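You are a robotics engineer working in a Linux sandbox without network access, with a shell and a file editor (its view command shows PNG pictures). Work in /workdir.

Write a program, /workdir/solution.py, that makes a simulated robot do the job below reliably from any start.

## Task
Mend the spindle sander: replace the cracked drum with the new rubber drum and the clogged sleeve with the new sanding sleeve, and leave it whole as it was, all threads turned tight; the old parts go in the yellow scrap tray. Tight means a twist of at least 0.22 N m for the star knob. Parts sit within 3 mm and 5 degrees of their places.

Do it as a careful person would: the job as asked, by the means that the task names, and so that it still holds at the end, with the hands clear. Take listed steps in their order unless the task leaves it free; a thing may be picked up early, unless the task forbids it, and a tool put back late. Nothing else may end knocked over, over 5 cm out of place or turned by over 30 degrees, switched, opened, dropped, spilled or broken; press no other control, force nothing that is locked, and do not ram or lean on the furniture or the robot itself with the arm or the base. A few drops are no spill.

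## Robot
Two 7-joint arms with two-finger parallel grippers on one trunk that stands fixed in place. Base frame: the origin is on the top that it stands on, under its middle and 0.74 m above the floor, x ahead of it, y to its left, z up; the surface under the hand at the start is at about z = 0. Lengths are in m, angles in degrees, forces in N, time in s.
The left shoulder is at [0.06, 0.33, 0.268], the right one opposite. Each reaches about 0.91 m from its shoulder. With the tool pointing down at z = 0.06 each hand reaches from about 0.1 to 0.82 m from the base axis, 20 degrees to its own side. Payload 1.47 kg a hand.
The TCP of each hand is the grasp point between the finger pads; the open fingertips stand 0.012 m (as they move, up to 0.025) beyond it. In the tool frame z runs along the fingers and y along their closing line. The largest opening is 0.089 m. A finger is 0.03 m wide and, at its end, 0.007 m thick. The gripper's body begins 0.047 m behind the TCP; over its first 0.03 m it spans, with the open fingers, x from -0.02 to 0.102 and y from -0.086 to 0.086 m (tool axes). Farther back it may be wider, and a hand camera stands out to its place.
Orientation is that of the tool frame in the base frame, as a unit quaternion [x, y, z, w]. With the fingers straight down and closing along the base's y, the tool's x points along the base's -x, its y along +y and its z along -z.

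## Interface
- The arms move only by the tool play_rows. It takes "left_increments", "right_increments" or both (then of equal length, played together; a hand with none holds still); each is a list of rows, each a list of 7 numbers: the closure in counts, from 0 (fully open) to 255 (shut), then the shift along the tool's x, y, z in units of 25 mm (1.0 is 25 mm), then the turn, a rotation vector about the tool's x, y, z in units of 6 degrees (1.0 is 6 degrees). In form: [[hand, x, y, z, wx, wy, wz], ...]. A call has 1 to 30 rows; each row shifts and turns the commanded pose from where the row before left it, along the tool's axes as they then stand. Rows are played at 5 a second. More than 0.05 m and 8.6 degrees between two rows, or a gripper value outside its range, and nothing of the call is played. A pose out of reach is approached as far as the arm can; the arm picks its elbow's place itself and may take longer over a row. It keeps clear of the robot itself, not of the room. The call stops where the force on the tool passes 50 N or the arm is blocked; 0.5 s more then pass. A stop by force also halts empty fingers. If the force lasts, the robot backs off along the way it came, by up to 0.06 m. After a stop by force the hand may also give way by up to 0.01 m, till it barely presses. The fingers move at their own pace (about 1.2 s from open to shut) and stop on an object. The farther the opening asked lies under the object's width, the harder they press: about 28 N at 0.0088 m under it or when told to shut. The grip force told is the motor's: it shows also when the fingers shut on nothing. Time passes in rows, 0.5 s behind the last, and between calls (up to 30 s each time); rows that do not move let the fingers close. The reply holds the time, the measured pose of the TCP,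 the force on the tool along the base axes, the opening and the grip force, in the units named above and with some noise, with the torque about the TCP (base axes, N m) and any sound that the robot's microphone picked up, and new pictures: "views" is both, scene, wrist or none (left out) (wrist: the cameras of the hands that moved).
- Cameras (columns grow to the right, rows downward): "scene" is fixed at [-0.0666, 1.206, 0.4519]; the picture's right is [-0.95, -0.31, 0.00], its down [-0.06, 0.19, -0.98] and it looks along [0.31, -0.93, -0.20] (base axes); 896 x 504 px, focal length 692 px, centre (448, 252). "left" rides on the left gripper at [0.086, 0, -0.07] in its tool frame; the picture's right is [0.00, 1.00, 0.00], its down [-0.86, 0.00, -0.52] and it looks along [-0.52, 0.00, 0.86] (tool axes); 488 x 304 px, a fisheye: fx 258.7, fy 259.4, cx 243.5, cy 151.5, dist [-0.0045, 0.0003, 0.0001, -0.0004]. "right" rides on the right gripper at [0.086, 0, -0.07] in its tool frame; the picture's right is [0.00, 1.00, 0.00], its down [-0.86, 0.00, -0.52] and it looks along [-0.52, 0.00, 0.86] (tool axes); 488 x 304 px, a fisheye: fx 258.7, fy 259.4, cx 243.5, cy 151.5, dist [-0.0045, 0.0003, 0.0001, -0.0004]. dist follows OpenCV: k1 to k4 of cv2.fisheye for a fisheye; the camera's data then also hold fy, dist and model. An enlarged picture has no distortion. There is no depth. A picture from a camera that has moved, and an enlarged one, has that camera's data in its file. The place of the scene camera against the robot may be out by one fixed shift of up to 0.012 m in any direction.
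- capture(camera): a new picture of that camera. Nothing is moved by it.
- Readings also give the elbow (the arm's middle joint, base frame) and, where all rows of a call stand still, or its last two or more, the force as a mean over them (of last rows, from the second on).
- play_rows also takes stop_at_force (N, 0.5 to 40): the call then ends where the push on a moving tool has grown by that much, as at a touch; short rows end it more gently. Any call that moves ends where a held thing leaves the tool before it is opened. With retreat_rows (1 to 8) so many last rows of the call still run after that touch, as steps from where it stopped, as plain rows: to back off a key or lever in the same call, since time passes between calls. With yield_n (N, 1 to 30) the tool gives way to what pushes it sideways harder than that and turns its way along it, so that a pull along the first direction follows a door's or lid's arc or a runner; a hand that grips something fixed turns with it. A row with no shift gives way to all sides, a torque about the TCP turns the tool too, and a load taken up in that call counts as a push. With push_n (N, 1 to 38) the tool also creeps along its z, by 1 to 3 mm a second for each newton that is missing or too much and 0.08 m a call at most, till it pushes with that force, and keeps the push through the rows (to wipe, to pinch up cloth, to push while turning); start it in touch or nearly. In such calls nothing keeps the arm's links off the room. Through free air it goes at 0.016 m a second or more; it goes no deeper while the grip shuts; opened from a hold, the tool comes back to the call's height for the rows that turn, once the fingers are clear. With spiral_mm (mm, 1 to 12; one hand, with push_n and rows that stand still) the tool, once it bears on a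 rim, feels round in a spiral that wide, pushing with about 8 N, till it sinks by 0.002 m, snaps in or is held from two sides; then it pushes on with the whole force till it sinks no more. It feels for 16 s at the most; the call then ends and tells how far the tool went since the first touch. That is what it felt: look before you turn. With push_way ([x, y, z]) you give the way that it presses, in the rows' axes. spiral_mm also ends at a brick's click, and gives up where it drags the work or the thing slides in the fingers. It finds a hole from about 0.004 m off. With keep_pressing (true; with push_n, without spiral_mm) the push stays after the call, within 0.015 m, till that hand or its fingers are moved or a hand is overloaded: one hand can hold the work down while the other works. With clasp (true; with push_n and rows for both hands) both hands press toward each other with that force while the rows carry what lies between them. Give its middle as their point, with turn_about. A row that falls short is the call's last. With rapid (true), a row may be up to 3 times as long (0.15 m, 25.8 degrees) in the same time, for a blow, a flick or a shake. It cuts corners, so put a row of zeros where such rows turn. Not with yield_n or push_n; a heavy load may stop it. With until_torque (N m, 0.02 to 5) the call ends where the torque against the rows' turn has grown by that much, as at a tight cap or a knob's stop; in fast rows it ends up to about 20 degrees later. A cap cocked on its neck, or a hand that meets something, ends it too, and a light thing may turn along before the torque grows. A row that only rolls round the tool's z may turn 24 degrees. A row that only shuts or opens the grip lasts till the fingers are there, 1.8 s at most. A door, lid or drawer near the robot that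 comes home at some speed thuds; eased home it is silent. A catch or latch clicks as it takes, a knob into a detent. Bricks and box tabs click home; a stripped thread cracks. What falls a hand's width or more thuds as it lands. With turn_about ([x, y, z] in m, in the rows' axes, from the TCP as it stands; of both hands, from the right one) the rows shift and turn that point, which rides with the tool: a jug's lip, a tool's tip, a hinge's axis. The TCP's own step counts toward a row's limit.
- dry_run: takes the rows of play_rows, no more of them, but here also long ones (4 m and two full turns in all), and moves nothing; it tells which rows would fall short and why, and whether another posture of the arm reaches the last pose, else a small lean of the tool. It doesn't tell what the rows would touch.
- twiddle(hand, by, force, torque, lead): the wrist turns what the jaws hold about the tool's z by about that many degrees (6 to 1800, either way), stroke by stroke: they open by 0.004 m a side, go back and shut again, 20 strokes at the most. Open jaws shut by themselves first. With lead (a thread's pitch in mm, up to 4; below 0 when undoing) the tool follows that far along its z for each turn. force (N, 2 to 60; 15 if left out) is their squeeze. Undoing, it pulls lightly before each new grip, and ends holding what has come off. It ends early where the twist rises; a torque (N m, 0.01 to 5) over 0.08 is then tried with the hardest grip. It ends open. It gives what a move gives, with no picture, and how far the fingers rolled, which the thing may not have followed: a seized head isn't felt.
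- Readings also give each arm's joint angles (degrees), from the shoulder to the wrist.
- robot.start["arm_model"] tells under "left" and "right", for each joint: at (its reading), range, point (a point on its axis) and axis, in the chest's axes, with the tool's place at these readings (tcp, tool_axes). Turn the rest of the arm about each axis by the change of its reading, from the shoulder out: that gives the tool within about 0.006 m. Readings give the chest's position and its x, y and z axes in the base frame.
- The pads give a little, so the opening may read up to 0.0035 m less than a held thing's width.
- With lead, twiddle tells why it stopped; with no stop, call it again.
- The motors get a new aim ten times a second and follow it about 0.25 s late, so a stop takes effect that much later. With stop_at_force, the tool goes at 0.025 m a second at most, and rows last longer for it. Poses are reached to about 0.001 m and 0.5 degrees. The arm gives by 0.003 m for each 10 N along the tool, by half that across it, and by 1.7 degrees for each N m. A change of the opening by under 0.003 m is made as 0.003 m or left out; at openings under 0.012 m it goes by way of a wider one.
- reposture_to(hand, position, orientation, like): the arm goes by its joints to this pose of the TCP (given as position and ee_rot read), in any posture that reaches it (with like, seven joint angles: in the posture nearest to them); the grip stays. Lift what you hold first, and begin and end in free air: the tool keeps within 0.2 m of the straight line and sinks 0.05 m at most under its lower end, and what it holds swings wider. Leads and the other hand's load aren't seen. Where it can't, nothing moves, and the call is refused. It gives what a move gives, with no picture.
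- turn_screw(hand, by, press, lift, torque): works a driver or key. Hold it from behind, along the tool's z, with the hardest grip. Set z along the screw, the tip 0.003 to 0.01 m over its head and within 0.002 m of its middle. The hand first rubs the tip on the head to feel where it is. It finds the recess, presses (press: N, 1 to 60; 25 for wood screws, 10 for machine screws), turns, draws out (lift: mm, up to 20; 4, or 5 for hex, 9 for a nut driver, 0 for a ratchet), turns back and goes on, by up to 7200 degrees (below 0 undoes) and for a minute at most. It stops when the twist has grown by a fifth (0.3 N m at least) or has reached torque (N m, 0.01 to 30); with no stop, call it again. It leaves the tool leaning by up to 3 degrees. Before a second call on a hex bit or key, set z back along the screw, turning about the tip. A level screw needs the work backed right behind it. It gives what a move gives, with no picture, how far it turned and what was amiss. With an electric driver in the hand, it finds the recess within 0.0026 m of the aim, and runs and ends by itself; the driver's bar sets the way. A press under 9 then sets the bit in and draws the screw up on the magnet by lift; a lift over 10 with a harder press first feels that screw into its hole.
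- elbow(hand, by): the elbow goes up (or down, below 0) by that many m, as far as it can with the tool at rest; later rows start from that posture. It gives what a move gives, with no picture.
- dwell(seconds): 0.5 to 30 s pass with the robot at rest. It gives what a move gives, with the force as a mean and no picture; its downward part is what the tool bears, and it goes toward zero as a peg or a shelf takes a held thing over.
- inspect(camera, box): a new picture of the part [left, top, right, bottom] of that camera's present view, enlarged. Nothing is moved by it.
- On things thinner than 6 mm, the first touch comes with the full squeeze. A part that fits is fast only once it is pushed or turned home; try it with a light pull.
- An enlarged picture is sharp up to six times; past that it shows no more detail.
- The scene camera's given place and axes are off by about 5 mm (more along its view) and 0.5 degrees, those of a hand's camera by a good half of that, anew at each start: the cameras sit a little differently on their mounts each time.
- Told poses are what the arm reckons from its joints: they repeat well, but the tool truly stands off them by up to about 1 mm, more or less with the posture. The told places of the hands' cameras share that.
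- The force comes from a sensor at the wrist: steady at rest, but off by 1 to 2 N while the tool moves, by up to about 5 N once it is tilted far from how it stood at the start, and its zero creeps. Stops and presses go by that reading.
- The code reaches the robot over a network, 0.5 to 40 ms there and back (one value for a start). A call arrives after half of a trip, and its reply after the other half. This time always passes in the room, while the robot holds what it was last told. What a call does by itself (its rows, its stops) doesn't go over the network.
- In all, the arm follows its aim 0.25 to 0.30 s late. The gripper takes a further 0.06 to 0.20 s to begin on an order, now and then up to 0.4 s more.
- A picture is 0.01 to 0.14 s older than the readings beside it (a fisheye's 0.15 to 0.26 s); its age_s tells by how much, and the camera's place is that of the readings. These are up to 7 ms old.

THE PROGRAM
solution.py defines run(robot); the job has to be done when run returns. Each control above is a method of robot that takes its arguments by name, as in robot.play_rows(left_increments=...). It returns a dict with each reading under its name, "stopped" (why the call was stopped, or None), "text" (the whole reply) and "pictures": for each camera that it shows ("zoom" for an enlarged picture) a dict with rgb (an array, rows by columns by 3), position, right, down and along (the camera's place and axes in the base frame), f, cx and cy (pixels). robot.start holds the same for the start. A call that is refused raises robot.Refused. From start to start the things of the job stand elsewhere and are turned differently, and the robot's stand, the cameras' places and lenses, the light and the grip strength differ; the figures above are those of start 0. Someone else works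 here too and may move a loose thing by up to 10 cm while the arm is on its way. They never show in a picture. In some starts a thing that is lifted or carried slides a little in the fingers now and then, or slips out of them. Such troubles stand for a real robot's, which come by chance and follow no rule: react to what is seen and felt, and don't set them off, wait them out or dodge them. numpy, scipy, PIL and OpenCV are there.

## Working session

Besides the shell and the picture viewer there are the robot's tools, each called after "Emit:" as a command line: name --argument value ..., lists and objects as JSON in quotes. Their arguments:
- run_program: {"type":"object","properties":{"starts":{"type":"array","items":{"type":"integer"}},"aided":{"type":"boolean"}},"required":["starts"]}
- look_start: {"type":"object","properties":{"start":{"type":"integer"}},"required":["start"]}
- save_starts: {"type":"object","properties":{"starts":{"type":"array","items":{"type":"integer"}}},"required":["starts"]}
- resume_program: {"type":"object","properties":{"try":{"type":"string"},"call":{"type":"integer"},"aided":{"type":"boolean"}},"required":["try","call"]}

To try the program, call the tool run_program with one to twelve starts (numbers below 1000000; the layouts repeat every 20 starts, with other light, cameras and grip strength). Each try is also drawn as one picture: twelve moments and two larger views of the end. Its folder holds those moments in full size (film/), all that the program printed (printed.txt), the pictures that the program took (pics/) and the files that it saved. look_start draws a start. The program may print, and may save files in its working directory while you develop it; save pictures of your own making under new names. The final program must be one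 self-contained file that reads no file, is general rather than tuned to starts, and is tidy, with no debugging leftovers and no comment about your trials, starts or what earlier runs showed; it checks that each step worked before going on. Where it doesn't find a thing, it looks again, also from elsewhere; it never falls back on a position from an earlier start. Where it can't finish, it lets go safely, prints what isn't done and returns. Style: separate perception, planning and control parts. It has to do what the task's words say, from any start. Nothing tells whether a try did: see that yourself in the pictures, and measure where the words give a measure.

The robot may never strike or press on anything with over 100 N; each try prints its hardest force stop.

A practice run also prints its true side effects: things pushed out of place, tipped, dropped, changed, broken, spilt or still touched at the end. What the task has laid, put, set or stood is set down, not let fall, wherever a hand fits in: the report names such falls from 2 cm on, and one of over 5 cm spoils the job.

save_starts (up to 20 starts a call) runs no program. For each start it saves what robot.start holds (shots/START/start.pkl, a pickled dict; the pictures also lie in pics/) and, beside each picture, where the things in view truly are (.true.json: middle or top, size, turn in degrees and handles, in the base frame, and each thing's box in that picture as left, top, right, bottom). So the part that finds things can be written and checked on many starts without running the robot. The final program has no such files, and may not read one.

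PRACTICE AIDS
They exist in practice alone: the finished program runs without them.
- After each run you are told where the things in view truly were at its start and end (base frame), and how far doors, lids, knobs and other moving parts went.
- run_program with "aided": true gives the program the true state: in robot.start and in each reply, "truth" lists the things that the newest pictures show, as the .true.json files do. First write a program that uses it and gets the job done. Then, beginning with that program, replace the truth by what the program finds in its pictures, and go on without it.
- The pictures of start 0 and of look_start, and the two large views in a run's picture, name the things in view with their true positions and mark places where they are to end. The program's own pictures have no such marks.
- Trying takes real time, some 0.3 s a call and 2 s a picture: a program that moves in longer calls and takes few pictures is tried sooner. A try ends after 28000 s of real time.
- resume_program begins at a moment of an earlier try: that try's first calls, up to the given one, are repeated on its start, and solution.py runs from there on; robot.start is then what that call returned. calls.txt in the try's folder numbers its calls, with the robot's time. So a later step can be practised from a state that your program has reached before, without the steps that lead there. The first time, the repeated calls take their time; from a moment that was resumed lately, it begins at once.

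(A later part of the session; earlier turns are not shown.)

View /workdir/runs/014_start0/film.png

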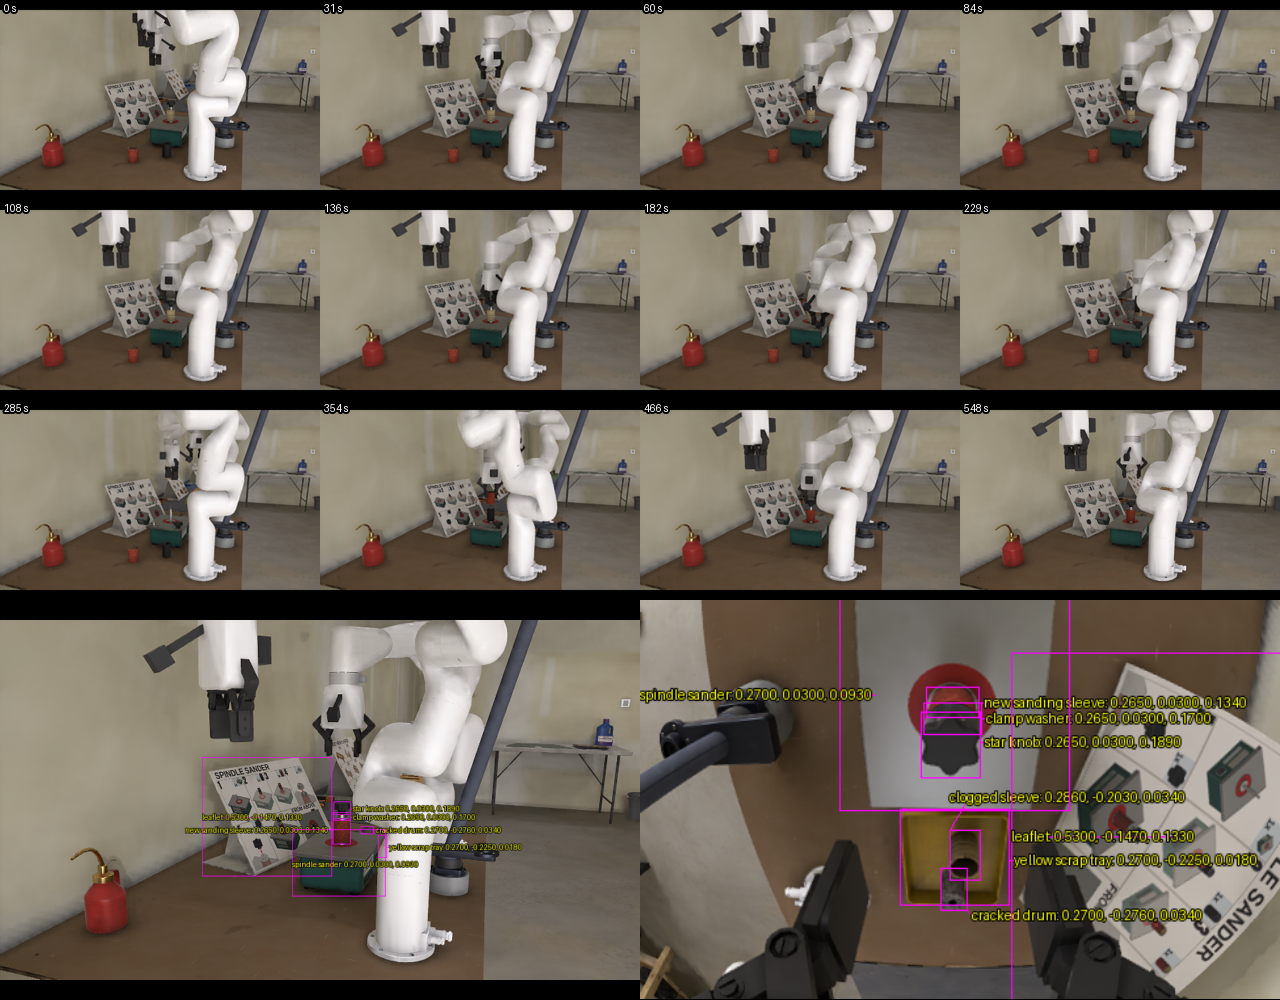

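```bash
cd /workdir; ls runs/014_start0; du -sh runs/014_start0; cut -c1-230 runs/014_start0/log.txt | sed -n 1,130p
```

```text
calls.txt
film
film.png
log.pkl
log.txt
pics
printed.txt
solution.py
46M	runs/014_start0
find the sander, the tray and the new parts
  #1 l repostu  t4 p[0.2651, 0.5905, 0.4197] yaw-128 F[0.1, 0.2, 0.1] M[-0.03, 0.01, 0.0] o0.0888 g0 J[-51, -25, 0, 109, 0, 95, 0]  
  #2 l play_ro  t5 p[0.2653, 0.5902, 0.4199] yaw-128 F[0.3, 0.1, 0.2] M[-0.02, 0.04, 0.0] o0.0888 g0 J[-51, -25, 0, 109, 0, 95, 0]  
  #3 r repostu  t9 p[0.3696, -0.1004, 0.4298] yaw180 F[0.2, 0.1, -0.1] M[-0.01, 0.01, 0.0] o0.0888 g0 J[32, -14, 3, 98, 0, 95, 36]  
  #4 r play_ro  t10 p[0.3697, -0.1004, 0.4298] yaw180 F[0.0, 0.0, -0.1] M[0.01, -0.01, -0.01] o0.0888 g0 J[32, -14, 3, 98, 0, 95, 35]  
  #6 r play_ro  t12 p[0.3697, -0.1004, 0.4298] yaw180 F[0.0, 0.1, -0.1] M[-0.01, -0.01, 0.0] o0.0888 g0 J[32, -14, 3, 98, 0, 95, 35]  
  #7 capture  {'camera': 'right'}
  #9 r play_ro  t16 p[0.2998, -0.1198, 0.4302] yaw-60 F[0.1, 0.1, 0.0] M[0.01, 0.02, 0.01] o0.0888 g0 J[55, -27, -9, 109, -4, 98, -73]  
  #10 capture  {'camera': 'right'}
  #11 inspect  {'camera': 'right', 'box': [385, 74, 445, 134]}
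  #12 inspect  {'camera': 'right', 'box': [385, 74, 445, 134]}
  #13 inspect  {'camera': 'right', 'box': [238, 225, 298, 285]}
  #15 r play_ro  t23 p[0.37, -0.0998, 0.4299] yaw-180 F[0.0, -0.1, 0.0] M[0.03, 0.01, 0.0] o0.0888 g0 J[32, -14, 3, 98, 1, 96, 35]  
  #16 capture  {'camera': 'right'}
  #17 inspect  {'camera': 'right', 'box': [66, 100, 126, 160]}
  #18 inspect  {'camera': 'right', 'box': [235, 0, 295, 60]}
  #19 inspect  {'camera': 'right', 'box': [224, 0, 284, 60]}
  #21 r play_ro  t27 p[0.3699, -0.0999, 0.4299] yaw-180 F[-0.1, 0.0, 0.0] M[0.02, -0.01, 0.0] o0.0888 g0 J[32, -14, 3, 98, 1, 96, 35]  
  #22 capture  {'camera': 'right'}
  #23 inspect  {'camera': 'right', 'box': [24, 56, 84, 116]}
take off the star knob
  #24 r play_ro  t30 p[0.2672, 0.034, 0.3302] yaw150 F[0.0, 0.1, -0.1] M[-0.01, 0.0, 0.0] o0.0888 g0 J[38, -12, 18, 112, 4, 79, 86]  
  #25 inspect  {'camera': 'right', 'box': [192, 33, 294, 135]}
  #26 capture  {'camera': 'right'}
  #27 r play_ro  t37 p[0.2669, 0.0339, 0.3302] yaw-29 F[0.0, 0.0, -0.1] M[0.02, 0.0, 0.0] o0.0888 g0 J[53, -11, 6, 112, 1, 79, -91]  
  #28 inspect  {'camera': 'right', 'box': [192, 34, 294, 136]}
  #29 capture  {'camera': 'right'}
  #30 r play_ro  t39 p[0.267, 0.0343, 0.2494] yaw-29 F[-0.2, 0.0, 0.0] M[-0.01, -0.02, 0.01] o0.0888 g0 J[52, -10, 7, 124, 1, 65, -91]  
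  #31 inspect  {'camera': 'right', 'box': [176, 43, 309, 176]}
  #32 r play_ro  t42 p[0.2673, 0.0344, 0.2496] yaw-119 F[0.0, -0.2, -0.1] M[0.03, 0.0, -0.01] o0.0888 g0 J[44, -10, 15, 124, 3, 66, -2]  
  #33 inspect  {'camera': 'right', 'box': [176, 43, 309, 176]}
  #34 r play_ro  t46 p[0.267, 0.034, 0.2493] yaw151 F[-0.2, 0.0, -0.1] M[0.01, -0.04, 0.01] o0.0888 g0 J[39, -11, 19, 124, 4, 66, 86]  
  #35 inspect  {'camera': 'right', 'box': [176, 43, 309, 176]}
  #36 r play_ro  t48 p[0.2669, 0.034, 0.2493] yaw151 F[-0.1, 0.0, -0.1] M[0.02, -0.02, 0.01] o0.0608 g0 J[39, -11, 19, 124, 4, 66, 86]  
  #38 r play_ro  t52 p[0.2653, 0.0292, 0.2783] yaw-120 F[0.1, 0.0, -0.1] M[0.0, 0.02, 0.01] o0.0608 g0 J[46, -12, 12, 121, 2, 70, -2]  
  #39 inspect  {'camera': 'right', 'box': [183, 86, 287, 190]}
  #40 r play_ro  t54 p[0.266, 0.0295, 0.2406] yaw-148 F[-0.1, 0.1, 0.1] M[0.0, 0.0, 0.01] o0.0608 g0 J[43, -11, 15, 126, 3, 64, 25]  
  #41 inspect  {'camera': 'right', 'box': [177, 112, 289, 224]}
  #42 r play_ro  t55 p[0.266, 0.0295, 0.2405] yaw-149 F[-0.1, 0.1, 0.0] M[-0.01, -0.02, 0.01] o0.0608 g0 J[43, -11, 15, 126, 3, 64, 26]  
  #43 r play_ro {'stop_at_force': 4} t58 p[0.2657, 0.0296, 0.2086] yaw-149 F[0.0, 0.1, 0.1] M[0.0, -0.01, 0.0] o0.0608 g0 J[43, -9, 16, 130, 3, 59, 26]  
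  #44 r play_ro  t59 p[0.2657, 0.0296, 0.2085] yaw-150 F[-0.1, 0.1, 0.0] M[-0.01, -0.02, 0.0] o0.0509 g0 J[43, -9, 16, 130, 3, 59, 27]  
  #45 r play_ro  t60 p[0.2657, 0.0296, 0.2085] yaw-150 F[-0.1, 0.0, 0.0] M[0.0, -0.01, 0.0] o0.0509 g0 J[43, -9, 16, 130, 3, 59, 27]  
  #46 r play_ro  t62 p[0.2654, 0.0296, 0.2087] yaw90 F[0.0, 0.0, 0.0] M[0.01, 0.0, 0.0] o0.0509 g0 J[36, -10, 22, 130, 4, 58, 146]  
  #47 r play_ro  t63 p[0.2652, 0.0292, 0.2086] yaw91 F[-1.7, -0.4, 0.6] M[0.02, 0.03, 0.0] o0.0392 g26 J[36, -10, 22, 130, 4, 58, 145]  
  #48 r play_ro  t66 p[0.265, 0.03, 0.2093] yaw-29 F[-3.2, 0.8, 3.2] M[0.0, 0.02, -0.04] o0.0392 g25 J[52, -9, 7, 130, 1, 59, -91]  
        T star knob [0.265, 0.03, 0.19] yaw 150.0 tilt 0  in tool [ 0.   0.  19.3]
  #49 r play_ro  t67 p[0.265, 0.03, 0.2093] yaw-29 F[-2.6, -0.5, 1.9] M[0.05, 0.03, 0.0] o0.0392 g25 J[52, -9, 7, 130, 1, 59, -91]  
  #50 r play_ro {'stop_at_force': 4} t68 p[0.265, 0.03, 0.2093] yaw-29 F[-0.9, 0.3, -0.5] M[-0.01, 0.08, 0.03] o0.0392 g25 J[52, -9, 7, 130, 1, 59, -91] stopped in row 3 (right hand): the force on the tool changed by as much as wa
  #51 r play_ro  t70 p[0.265, 0.0299, 0.2093] yaw-30 F[-3.2, 1.6, 0.0] M[-0.23, -0.05, 0.02] o0.0392 g26 J[52, -9, 7, 130, 1, 59, -91]  
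  #52 r play_ro  t71 p[0.2664, 0.0291, 0.2092] yaw-30 F[-0.1, 0.1, 0.0] M[-0.02, -0.02, 0.0] o0.0512 g0 J[52, -9, 7, 130, 1, 58, -91]  
  #53 r play_ro  t73 p[0.2663, 0.0292, 0.2092] yaw90 F[0.1, -0.1, 0.1] M[0.01, 0.02, 0.0] o0.0512 g0 J[29, -10, 29, 130, 6, 59, 144]  
  #54 r play_ro  t75 p[0.2653, 0.0294, 0.2098] yaw90 F[-2.6, -1.6, 1.3] M[0.03, 0.03, 0.02] o0.0392 g25 J[29, -10, 29, 130, 6, 59, 144]  
  #55 r play_ro  t77 p[0.2651, 0.0299, 0.2103] yaw-29 F[-4.5, 0.6, 2.5] M[-0.24, -0.05, -0.03] o0.0392 g25 J[48, -9, 11, 130, 2, 59, -92]  
        T star knob [0.265, 0.03, 0.191] yaw 30.0 tilt 0  in tool [ 0.1  0.1 19.3]
  #56 r play_ro  t78 p[0.2651, 0.0299, 0.2103] yaw-29 F[-3.9, 1.3, 0.5] M[-0.17, -0.08, -0.02] o0.0392 g25 J[48, -9, 11, 130, 2, 59, -92]  
  #57 r play_ro {'stop_at_force': 4} t80 p[0.2651, 0.0299, 0.2103] yaw-29 F[-1.0, 0.3, 0.2] M[-0.01, -0.01, 0.04] o0.0392 g25 J[48, -9, 11, 130, 2, 59, -92] stopped in row 3 (right hand): the force on the tool changed by as much a
  #58 r play_ro  t81 p[0.2651, 0.0299, 0.2103] yaw-30 F[-2.8, 1.8, 0.4] M[-0.12, 0.23, 0.01] o0.0392 g25 J[48, -9, 11, 130, 2, 59, -91]  
  #59 r play_ro  t82 p[0.2671, 0.0292, 0.2106] yaw-30 F[0.0, -0.1, 0.1] M[0.03, 0.02, -0.01] o0.0509 g0 J[48, -9, 11, 130, 2, 59, -91]  
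  #60 r play_ro  t84 p[0.2669, 0.0297, 0.2106] yaw90 F[-0.1, 0.0, 0.3] M[0.01, -0.01, -0.02] o0.0509 g0 J[25, -11, 33, 129, 6, 59, 144]  
  #61 r play_ro  t86 p[0.2651, 0.0295, 0.2106] yaw90 F[-2.7, -0.5, 1.0] M[-0.01, 0.05, 0.02] o0.0392 g25 J[25, -11, 33, 129, 7, 59, 144]  
  #62 r play_ro  t88 p[0.2651, 0.0297, 0.2116] yaw-30 F[-2.8, 0.9, 2.2] M[-0.22, 0.29, -0.04] o0.0392 g25 J[45, -9, 14, 130, 2, 59, -92]  
  #63 r play_ro  t89 p[0.2651, 0.0297, 0.2116] yaw-30 F[-2.3, 1.6, 0.3] M[-0.15, 0.2, -0.03] o0.0392 g25 J[45, -9, 14, 129, 2, 59, -91]  
  #64 r play_ro {'stop_at_force': 4} t91 p[0.2652, 0.0298, 0.2116] yaw-30 F[-2.8, -1.3, 0.9] M[-0.01, 0.01, -0.03] o0.0392 g26 J[45, -9, 14, 129, 2, 59, -92] stopped in row 3 (right hand): the force on the tool changed by as much 
  #65 r play_ro  t92 p[0.2651, 0.0298, 0.2116] yaw-30 F[-5.0, -0.1, 1.0] M[-0.04, 0.16, -0.03] o0.0392 g25 J[45, -9, 14, 129, 2, 59, -92]  
  #66 r play_ro  t93 p[0.2651, 0.0298, 0.2117] yaw-30 F[0.0, 0.0, 0.0] M[0.02, 0.0, 0.0] o0.0509 g0 J[45, -9, 14, 129, 2, 59, -92]  
  #67 r play_ro  t96 p[0.2666, 0.0296, 0.2114] yaw90 F[-0.2, -0.1, -0.1] M[0.01, -0.02, 0.0] o0.0509 g0 J[21, -11, 36, 130, 7, 59, 143]  
  #68 r play_ro  t97 p[0.2651, 0.0297, 0.2115] yaw90 F[-3.4, -0.6, 1.2] M[0.01, 0.08, 0.0] o0.0392 g25 J[22, -11, 36, 130, 8, 59, 143]  
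  #69 r play_ro  t100 p[0.2652, 0.0299, 0.2122] yaw-30 F[-4.7, -1.0, 3.0] M[-0.09, 0.22, -0.04] o0.0392 g25 J[43, -9, 16, 129, 3, 59, -92]  
        T star knob [0.265, 0.03, 0.192] yaw 150.0 tilt 0  in tool [ 0.3  0.1 20.2]
  #70 r play_ro  t101 p[0.2652, 0.0299, 0.2122] yaw-30 F[-4.1, 0.0, 1.0] M[-0.07, 0.19, -0.03] o0.0392 g26 J[43, -9, 16, 129, 3, 59, -92]  
  #71 r play_ro {'stop_at_force': 4} t102 p[0.2652, 0.03, 0.2122] yaw-30 F[-2.6, -1.2, 0.7] M[0.01, 0.01, -0.03] o0.0392 g25 J[43, -9, 16, 129, 3, 60, -92] stopped in row 3 (right hand): the force on the tool changed by as much as
  #72 r play_ro  t103 p[0.2652, 0.0299, 0.2122] yaw-29 F[-4.2, 1.3, 0.1] M[-0.16, 0.18, -0.01] o0.0392 g25 J[43, -9, 16, 129, 3, 59, -93]  
  #73 r play_ro  t105 p[0.2652, 0.0299, 0.2123] yaw-29 F[-0.1, -0.1, -0.2] M[0.02, -0.02, -0.01] o0.0512 g0 J[43, -9, 15, 129, 3, 59, -93]  
  #74 r play_ro  t108 p[0.2674, 0.0293, 0.2124] yaw90 F[0.0, 0.0, -0.1] M[0.01, -0.01, 0.0] o0.0512 g0 J[19, -12, 39, 130, 8, 59, 142]  
  #75 r play_ro  t109 p[0.2652, 0.03, 0.2128] yaw91 F[-4.6, -0.5, 1.3] M[0.03, 0.11, -0.01] o0.0392 g25 J[19, -12, 38, 130, 9, 59, 142]  
  #76 r play_ro  t112 p[0.2654, 0.0297, 0.2132] yaw-30 F[-4.6, -0.2, 3.1] M[-0.23, 0.38, -0.04] o0.0392 g25 J[42, -10, 16, 129, 3, 59, -93]  
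        T star knob [0.265, 0.03, 0.193] yaw 30.0 tilt 0  in tool [ 0.4  0.1 20.2]
  #77 r play_ro  t113 p[0.2654, 0.0297, 0.2132] yaw-30 F[-4.0, 1.1, 0.7] M[-0.2, 0.33, -0.03] o0.0392 g25 J[42, -10, 16, 129, 3, 59, -93]  
  #78 r play_ro {'stop_at_force': 4} t114 p[0.2653, 0.0297, 0.2132] yaw-30 F[-3.3, 0.5, 0.9] M[-0.01, 0.17, -0.02] o0.0392 g25 J[42, -10, 16, 129, 3, 59, -92] stopped in row 3 (right hand): the force on the tool changed by as much
  #79 r play_ro  t115 p[0.2653, 0.0297, 0.2132] yaw-29 F[-4.2, 0.6, 0.7] M[-0.06, 0.26, -0.04] o0.0392 g25 J[42, -10, 16, 129, 3, 59, -93]  
  #80 r play_ro  t117 p[0.2654, 0.0298, 0.2132] yaw-29 F[0.1, -0.1, -0.1] M[0.03, 0.01, -0.01] o0.0509 g0 J[42, -10, 16, 129, 3, 59, -93]  
  #81 r play_ro  t119 p[0.2678, 0.0297, 0.2131] yaw90 F[0.0, -0.3, -0.2] M[0.04, -0.01, -0.01] o0.0509 g0 J[17, -12, 40, 130, 9, 59, 142]  
  #82 r play_ro  t121 p[0.2652, 0.0296, 0.2132] yaw91 F[-5.6, -0.8, 1.8] M[-0.01, 0.09, 0.01] o0.0392 g26 J[18, -13, 40, 130, 9, 59, 142]  
  #83 r play_ro  t123 p[0.2653, 0.0298, 0.2138] yaw-29 F[-4.4, 0.0, 2.6] M[-0.16, 0.26, -0.04] o0.0392 g25 J[42, -10, 17, 129, 3, 59, -93]  
        T star knob [0.265, 0.03, 0.194] yaw -89.0 tilt 0  in tool [ 0.3 -0.  19.8]
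  #84 r play_ro  t124 p[0.2653, 0.0298, 0.2138] yaw-29 F[-4.1, 0.4, 0.7] M[-0.07, 0.18, -0.04] o0.0392 g25 J[42, -10, 17, 129, 3, 59, -93]  
  #85 r play_ro {'stop_at_force': 4} t126 p[0.2652, 0.0298, 0.2138] yaw-29 F[-2.1, -0.5, 0.6] M[-0.14, 0.22, -0.01] o0.0392 g25 J[42, -10, 17, 129, 3, 59, -93] stopped in row 3 (right hand): the force on the tool changed by as muc
  #86 r play_ro  t127 p[0.2653, 0.0298, 0.2138] yaw-29 F[-4.8, 0.0, 0.8] M[-0.08, 0.19, -0.03] o0.0392 g25 J[42, -10, 17, 129, 3, 59, -93]  
  #87 r play_ro  t128 p[0.2653, 0.0299, 0.2138] yaw-29 F[-0.1, 0.0, 0.0] M[0.01, 0.0, 0.0] o0.0509 g0 J[42, -10, 17, 129, 3, 59, -93]  
  #88 r play_ro  t131 p[0.2677, 0.0292, 0.2135] yaw90 F[-0.1, 0.0, -0.1] M[0.0, 0.01, 0.0] o0.0509 g0 J[17, -13, 40, 129, 9, 59, 142]  
  #89 r play_ro  t132 p[0.2652, 0.0296, 0.2139] yaw91 F[-5.6, -0.9, 2.0] M[0.0, 0.11, 0.02] o0.0392 g25 J[17, -13, 40, 129, 9, 60, 142]  
  #90 r play_ro  t135 p[0.2651, 0.0297, 0.2146] yaw-30 F[-6.3, -1.6, 4.1] M[-0.23, 0.44, -0.06] o0.0392 g25 J[41, -10, 18, 129, 3, 60, -93]  
        T star knob [0.265, 0.03, 0.195] yaw 150.0 tilt 0  in tool [ 0.2  0.3 19.6]
  #91 r play_ro  t136 p[0.265, 0.0297, 0.2146] yaw-30 F[-5.9, -1.1, 2.0] M[-0.14, 0.38, -0.03] o0.0392 g25 J[41, -10, 18, 129, 3, 60, -93]  
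  #92 r play_ro {'stop_at_force': 4} t137 p[0.265, 0.0297, 0.2146] yaw-30 F[-2.0, 2.2, 0.0] M[-0.14, 0.32, -0.05] o0.0392 g26 J[41, -10, 18, 129, 3, 60, -93] stopped in row 3 (right hand): the force on the tool changed by as much 
  #93 r play_ro  t138 p[0.265, 0.0298, 0.2146] yaw-29 F[-6.7, -1.3, 1.5] M[-0.04, 0.22, -0.05] o0.0392 g25 J[41, -10, 18, 129, 3, 60, -93]  
  #94 r play_ro  t140 p[0.265, 0.0298, 0.2146] yaw-29 F[0.0, 0.0, 0.0] M[0.01, -0.01, -0.01] o0.0512 g0 J[41, -10, 18, 129, 3, 60, -93]  
  #95 r play_ro  t143 p[0.268, 0.0298, 0.2148] yaw90 F[0.2, 0.3, 0.1] M[-0.03, 0.03, -0.01] o0.0512 g0 J[16, -13, 41, 129, 9, 60, 142]  
  #96 r play_ro  t144 p[0.2653, 0.0298, 0.2148] yaw91 F[-6.1, -1.3, 2.1] M[-0.05, 0.11, 0.03] o0.0392 g25 J[16, -13, 41, 129, 9, 60, 141]  
  #97 r play_ro  t147 p[0.2651, 0.0298, 0.2155] yaw-30 F[-7.5, -2.1, 4.1] M[-0.1, 0.23, -0.04] o0.0392 g25 J[41, -10, 18, 129, 3, 60, -93]  
        T star knob [0.265, 0.03, 0.196] yaw 30.0 tilt 0  in tool [ 0.1  0.1 19.5]
  #98 r play_ro  t148 p[0.2651, 0.0298, 0.2155] yaw-30 F[-6.7, -1.0, 1.9] M[-0.06, 0.25, -0.03] o0.0392 g24 J[41, -10, 18, 129, 3, 60, -93]  
  #99 r play_ro {'stop_at_force': 4} t149 p[0.2651, 0.0298, 0.2155] yaw-30 F[-0.5, 0.5, -0.1] M[-0.01, 0.01, 0.0] o0.0392 g25 J[41, -10, 18, 129, 3, 60, -93] stopped in row 3 (right hand): the force on the tool changed by as much 
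  #100 r play_ro  t150 p[0.2651, 0.0298, 0.2155] yaw-30 F[0.0, 0.5, 0.0] M[-0.02, 0.03, 0.0] o0.0392 g24 J[41, -10, 18, 129, 3, 60, -93]  
  #101 r play_ro  t151 p[0.2651, 0.0298, 0.2155] yaw-30 F[0.0, 0.2, -0.1] M[-0.03, 0.0, 0.0] o0.0509 g0 J[41, -10, 18, 129, 3, 60, -93]  
  #102 r play_ro  t154 p[0.2655, 0.0298, 0.2153] yaw90 F[0.0, 0.3, 0.1] M[-0.03, 0.0, -0.01] o0.0509 g0 J[16, -12, 41, 129, 9, 60, 142]  
  #103 r play_ro  t156 p[0.2651, 0.0299, 0.2155] yaw90 F[-1.8, 0.4, 0.7] M[-0.02, 0.04, -0.01] o0.0392 g25 J[16, -12, 41, 129, 9, 60, 142]  
  #104 r play_ro  t158 p[0.2654, 0.03, 0.2163] yaw-30 F[-1.6, -0.3, 2.6] M[-0.02, 0.03, -0.03] o0.0392 g25 J[40, -10, 18, 129, 3, 60, -93]  
  #105 r play_ro  t159 p[0.2654, 0.03, 0.2163] yaw-30 F[-0.2, 0.4, 0.3] M[0.0, 0.04, 0.04] o0.0392 g25 J[40, -10, 18, 129, 3, 60, -93]  
  #106 r play_ro {'stop_at_force': 4} t160 p[0.2654, 0.03, 0.2163] yaw-30 F[0.0, 0.2, 0.1] M[-0.02, 0.05, 0.03] o0.0392 g26 J[40, -10, 18, 129, 3, 60, -93] stopped in row 3 (right hand): the force on the tool changed by as much as
  #107 r play_ro  t162 p[0.2654, 0.03, 0.2163] yaw-30 F[0.0, 0.1, 0.0] M[0.02, 0.03, 0.03] o0.0392 g25 J[40, -10, 18, 129, 3, 60, -93]  
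  #108 r play_ro  t163 p[0.2663, 0.0303, 0.2159] yaw-30 F[0.0, 0.0, 0.1] M[-0.01, 0.02, 0.01] o0.0509 g0 J[40, -10, 18, 129, 3, 60, -93]  
  #109 r play_ro  t165 p[0.2659, 0.0295, 0.2164] yaw90 F[0.3, 0.2, 0.3] M[-0.02, 0.02, -0.01] o0.0509 g0 J[16, -13, 41, 129, 10, 60, 141]  
  #110 r play_ro  t167 p[0.2653, 0.0293, 0.2164] yaw90 F[-2.1, 0.0, 0.5] M[-0.02, 0.08, 0.01] o0.0392 g25 J[16, -13, 41, 129, 10, 60, 141]  
  #111 r play_ro  t169 p[0.2654, 0.0297, 0.2164] yaw-29 F[-1.6, 0.3, 0.6] M[-0.03, 0.05, -0.01] o0.0392 g25 J[40, -10, 18, 129, 3, 60, -93]  
        T star knob [0.265, 0.03, 0.197] yaw 150.0 tilt 0  in tool [ 0.5  0.1 19.4]
  #112 r play_ro  t171 p[0.2653, 0.0295, 0.2164] yaw-30 F[-0.4, 0.3, 0.1] M[-0.01, 0.02, 0.0] o0.0392 g25 J[40, -10, 18, 129, 3, 60, -93]  
  #113 r play_ro {'stop_at_force': 4} t172 p[0.2654, 0.0297, 0.22] yaw-30 F[0.0, 0.2, -0.3] M[-0.02, 0.0, -0.01] o0.0392 g25 J[40, -10, 18, 129, 3, 61, -93]  
        T star knob [0.266, 0.03, 0.2] yaw 150.0 tilt 0  in tool [-0.4  0.6 20. ]
  #114 r play_ro {'stop_at_force': 15} t173 p[0.2657, 0.0296, 0.2296] yaw-30 F[0.0, 0.2, -0.3] M[-0.01, 0.0, 0.0] o0.0392 g25 J[40, -11, 18, 127, 4, 62, -93]  
        T star knob [0.266, 0.03, 0.21] yaw 150.0 tilt 0  in tool [-0.1  0.5 19.6]
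  #116 r play_ro  t177 p[0.204, 0.1167, 0.1578] yaw-108 F[0.1, 0.0, -0.3] M[0.0, 0.02, -0.01] o0.0392 g25 J[41, 5, 31, 123, -3, 51, 2]  
        T star knob [0.204, 0.117, 0.138] yaw 72.0 tilt 0  in tool [ 0.3 -0.1 19.8]
  #117 inspect  {'camera': 'right', 'box': [155, 132, 307, 284]}
  #118 r play_ro  t179 p[0.204, 0.1166, 0.1577] yaw-108 F[0.0, 0.0, -0.1] M[0.0, 0.01, 0.01] o0.0392 g25 J[41, 5, 31, 123, -3, 51, 2]  
  #119 r play_ro {'stop_at_force': 4} t180 p[0.204, 0.1166, 0.1385] yaw-108 F[0.2, 0.1, -0.3] M[0.0, 0.03, 0.0] o0.0392 g25 J[41, 7, 31, 124, -5, 48, 3]  
        T star knob [0.204, 0.117, 0.119] yaw 72.0 tilt 0  in tool [ 0.4 -0.1 19.5]
  #120 r play_ro {'stop_at_force': 3} t182 p[0.2041, 0.1168, 0.1326] yaw-108 F[0.0, 0.3, 0.4] M[0.0, 0.0, 0.0] o0.0392 g25 J[41, 8, 31, 125, -5, 47, 4] stopped in row 6 (right hand): the force on the tool changed by as much as was
        T star knob [0.204, 0.117, 0.113] yaw 72.0 tilt 0  in tool [ 0.1 -0.2 19.6]
  #121 r play_ro  t183 p[0.204, 0.1168, 0.1325] yaw-108 F[-0.1, 0.2, 0.1] M[-0.02, -0.01, 0.0] o0.0573 g0 J[41, 8, 31, 125, -5, 47, 4]  
```

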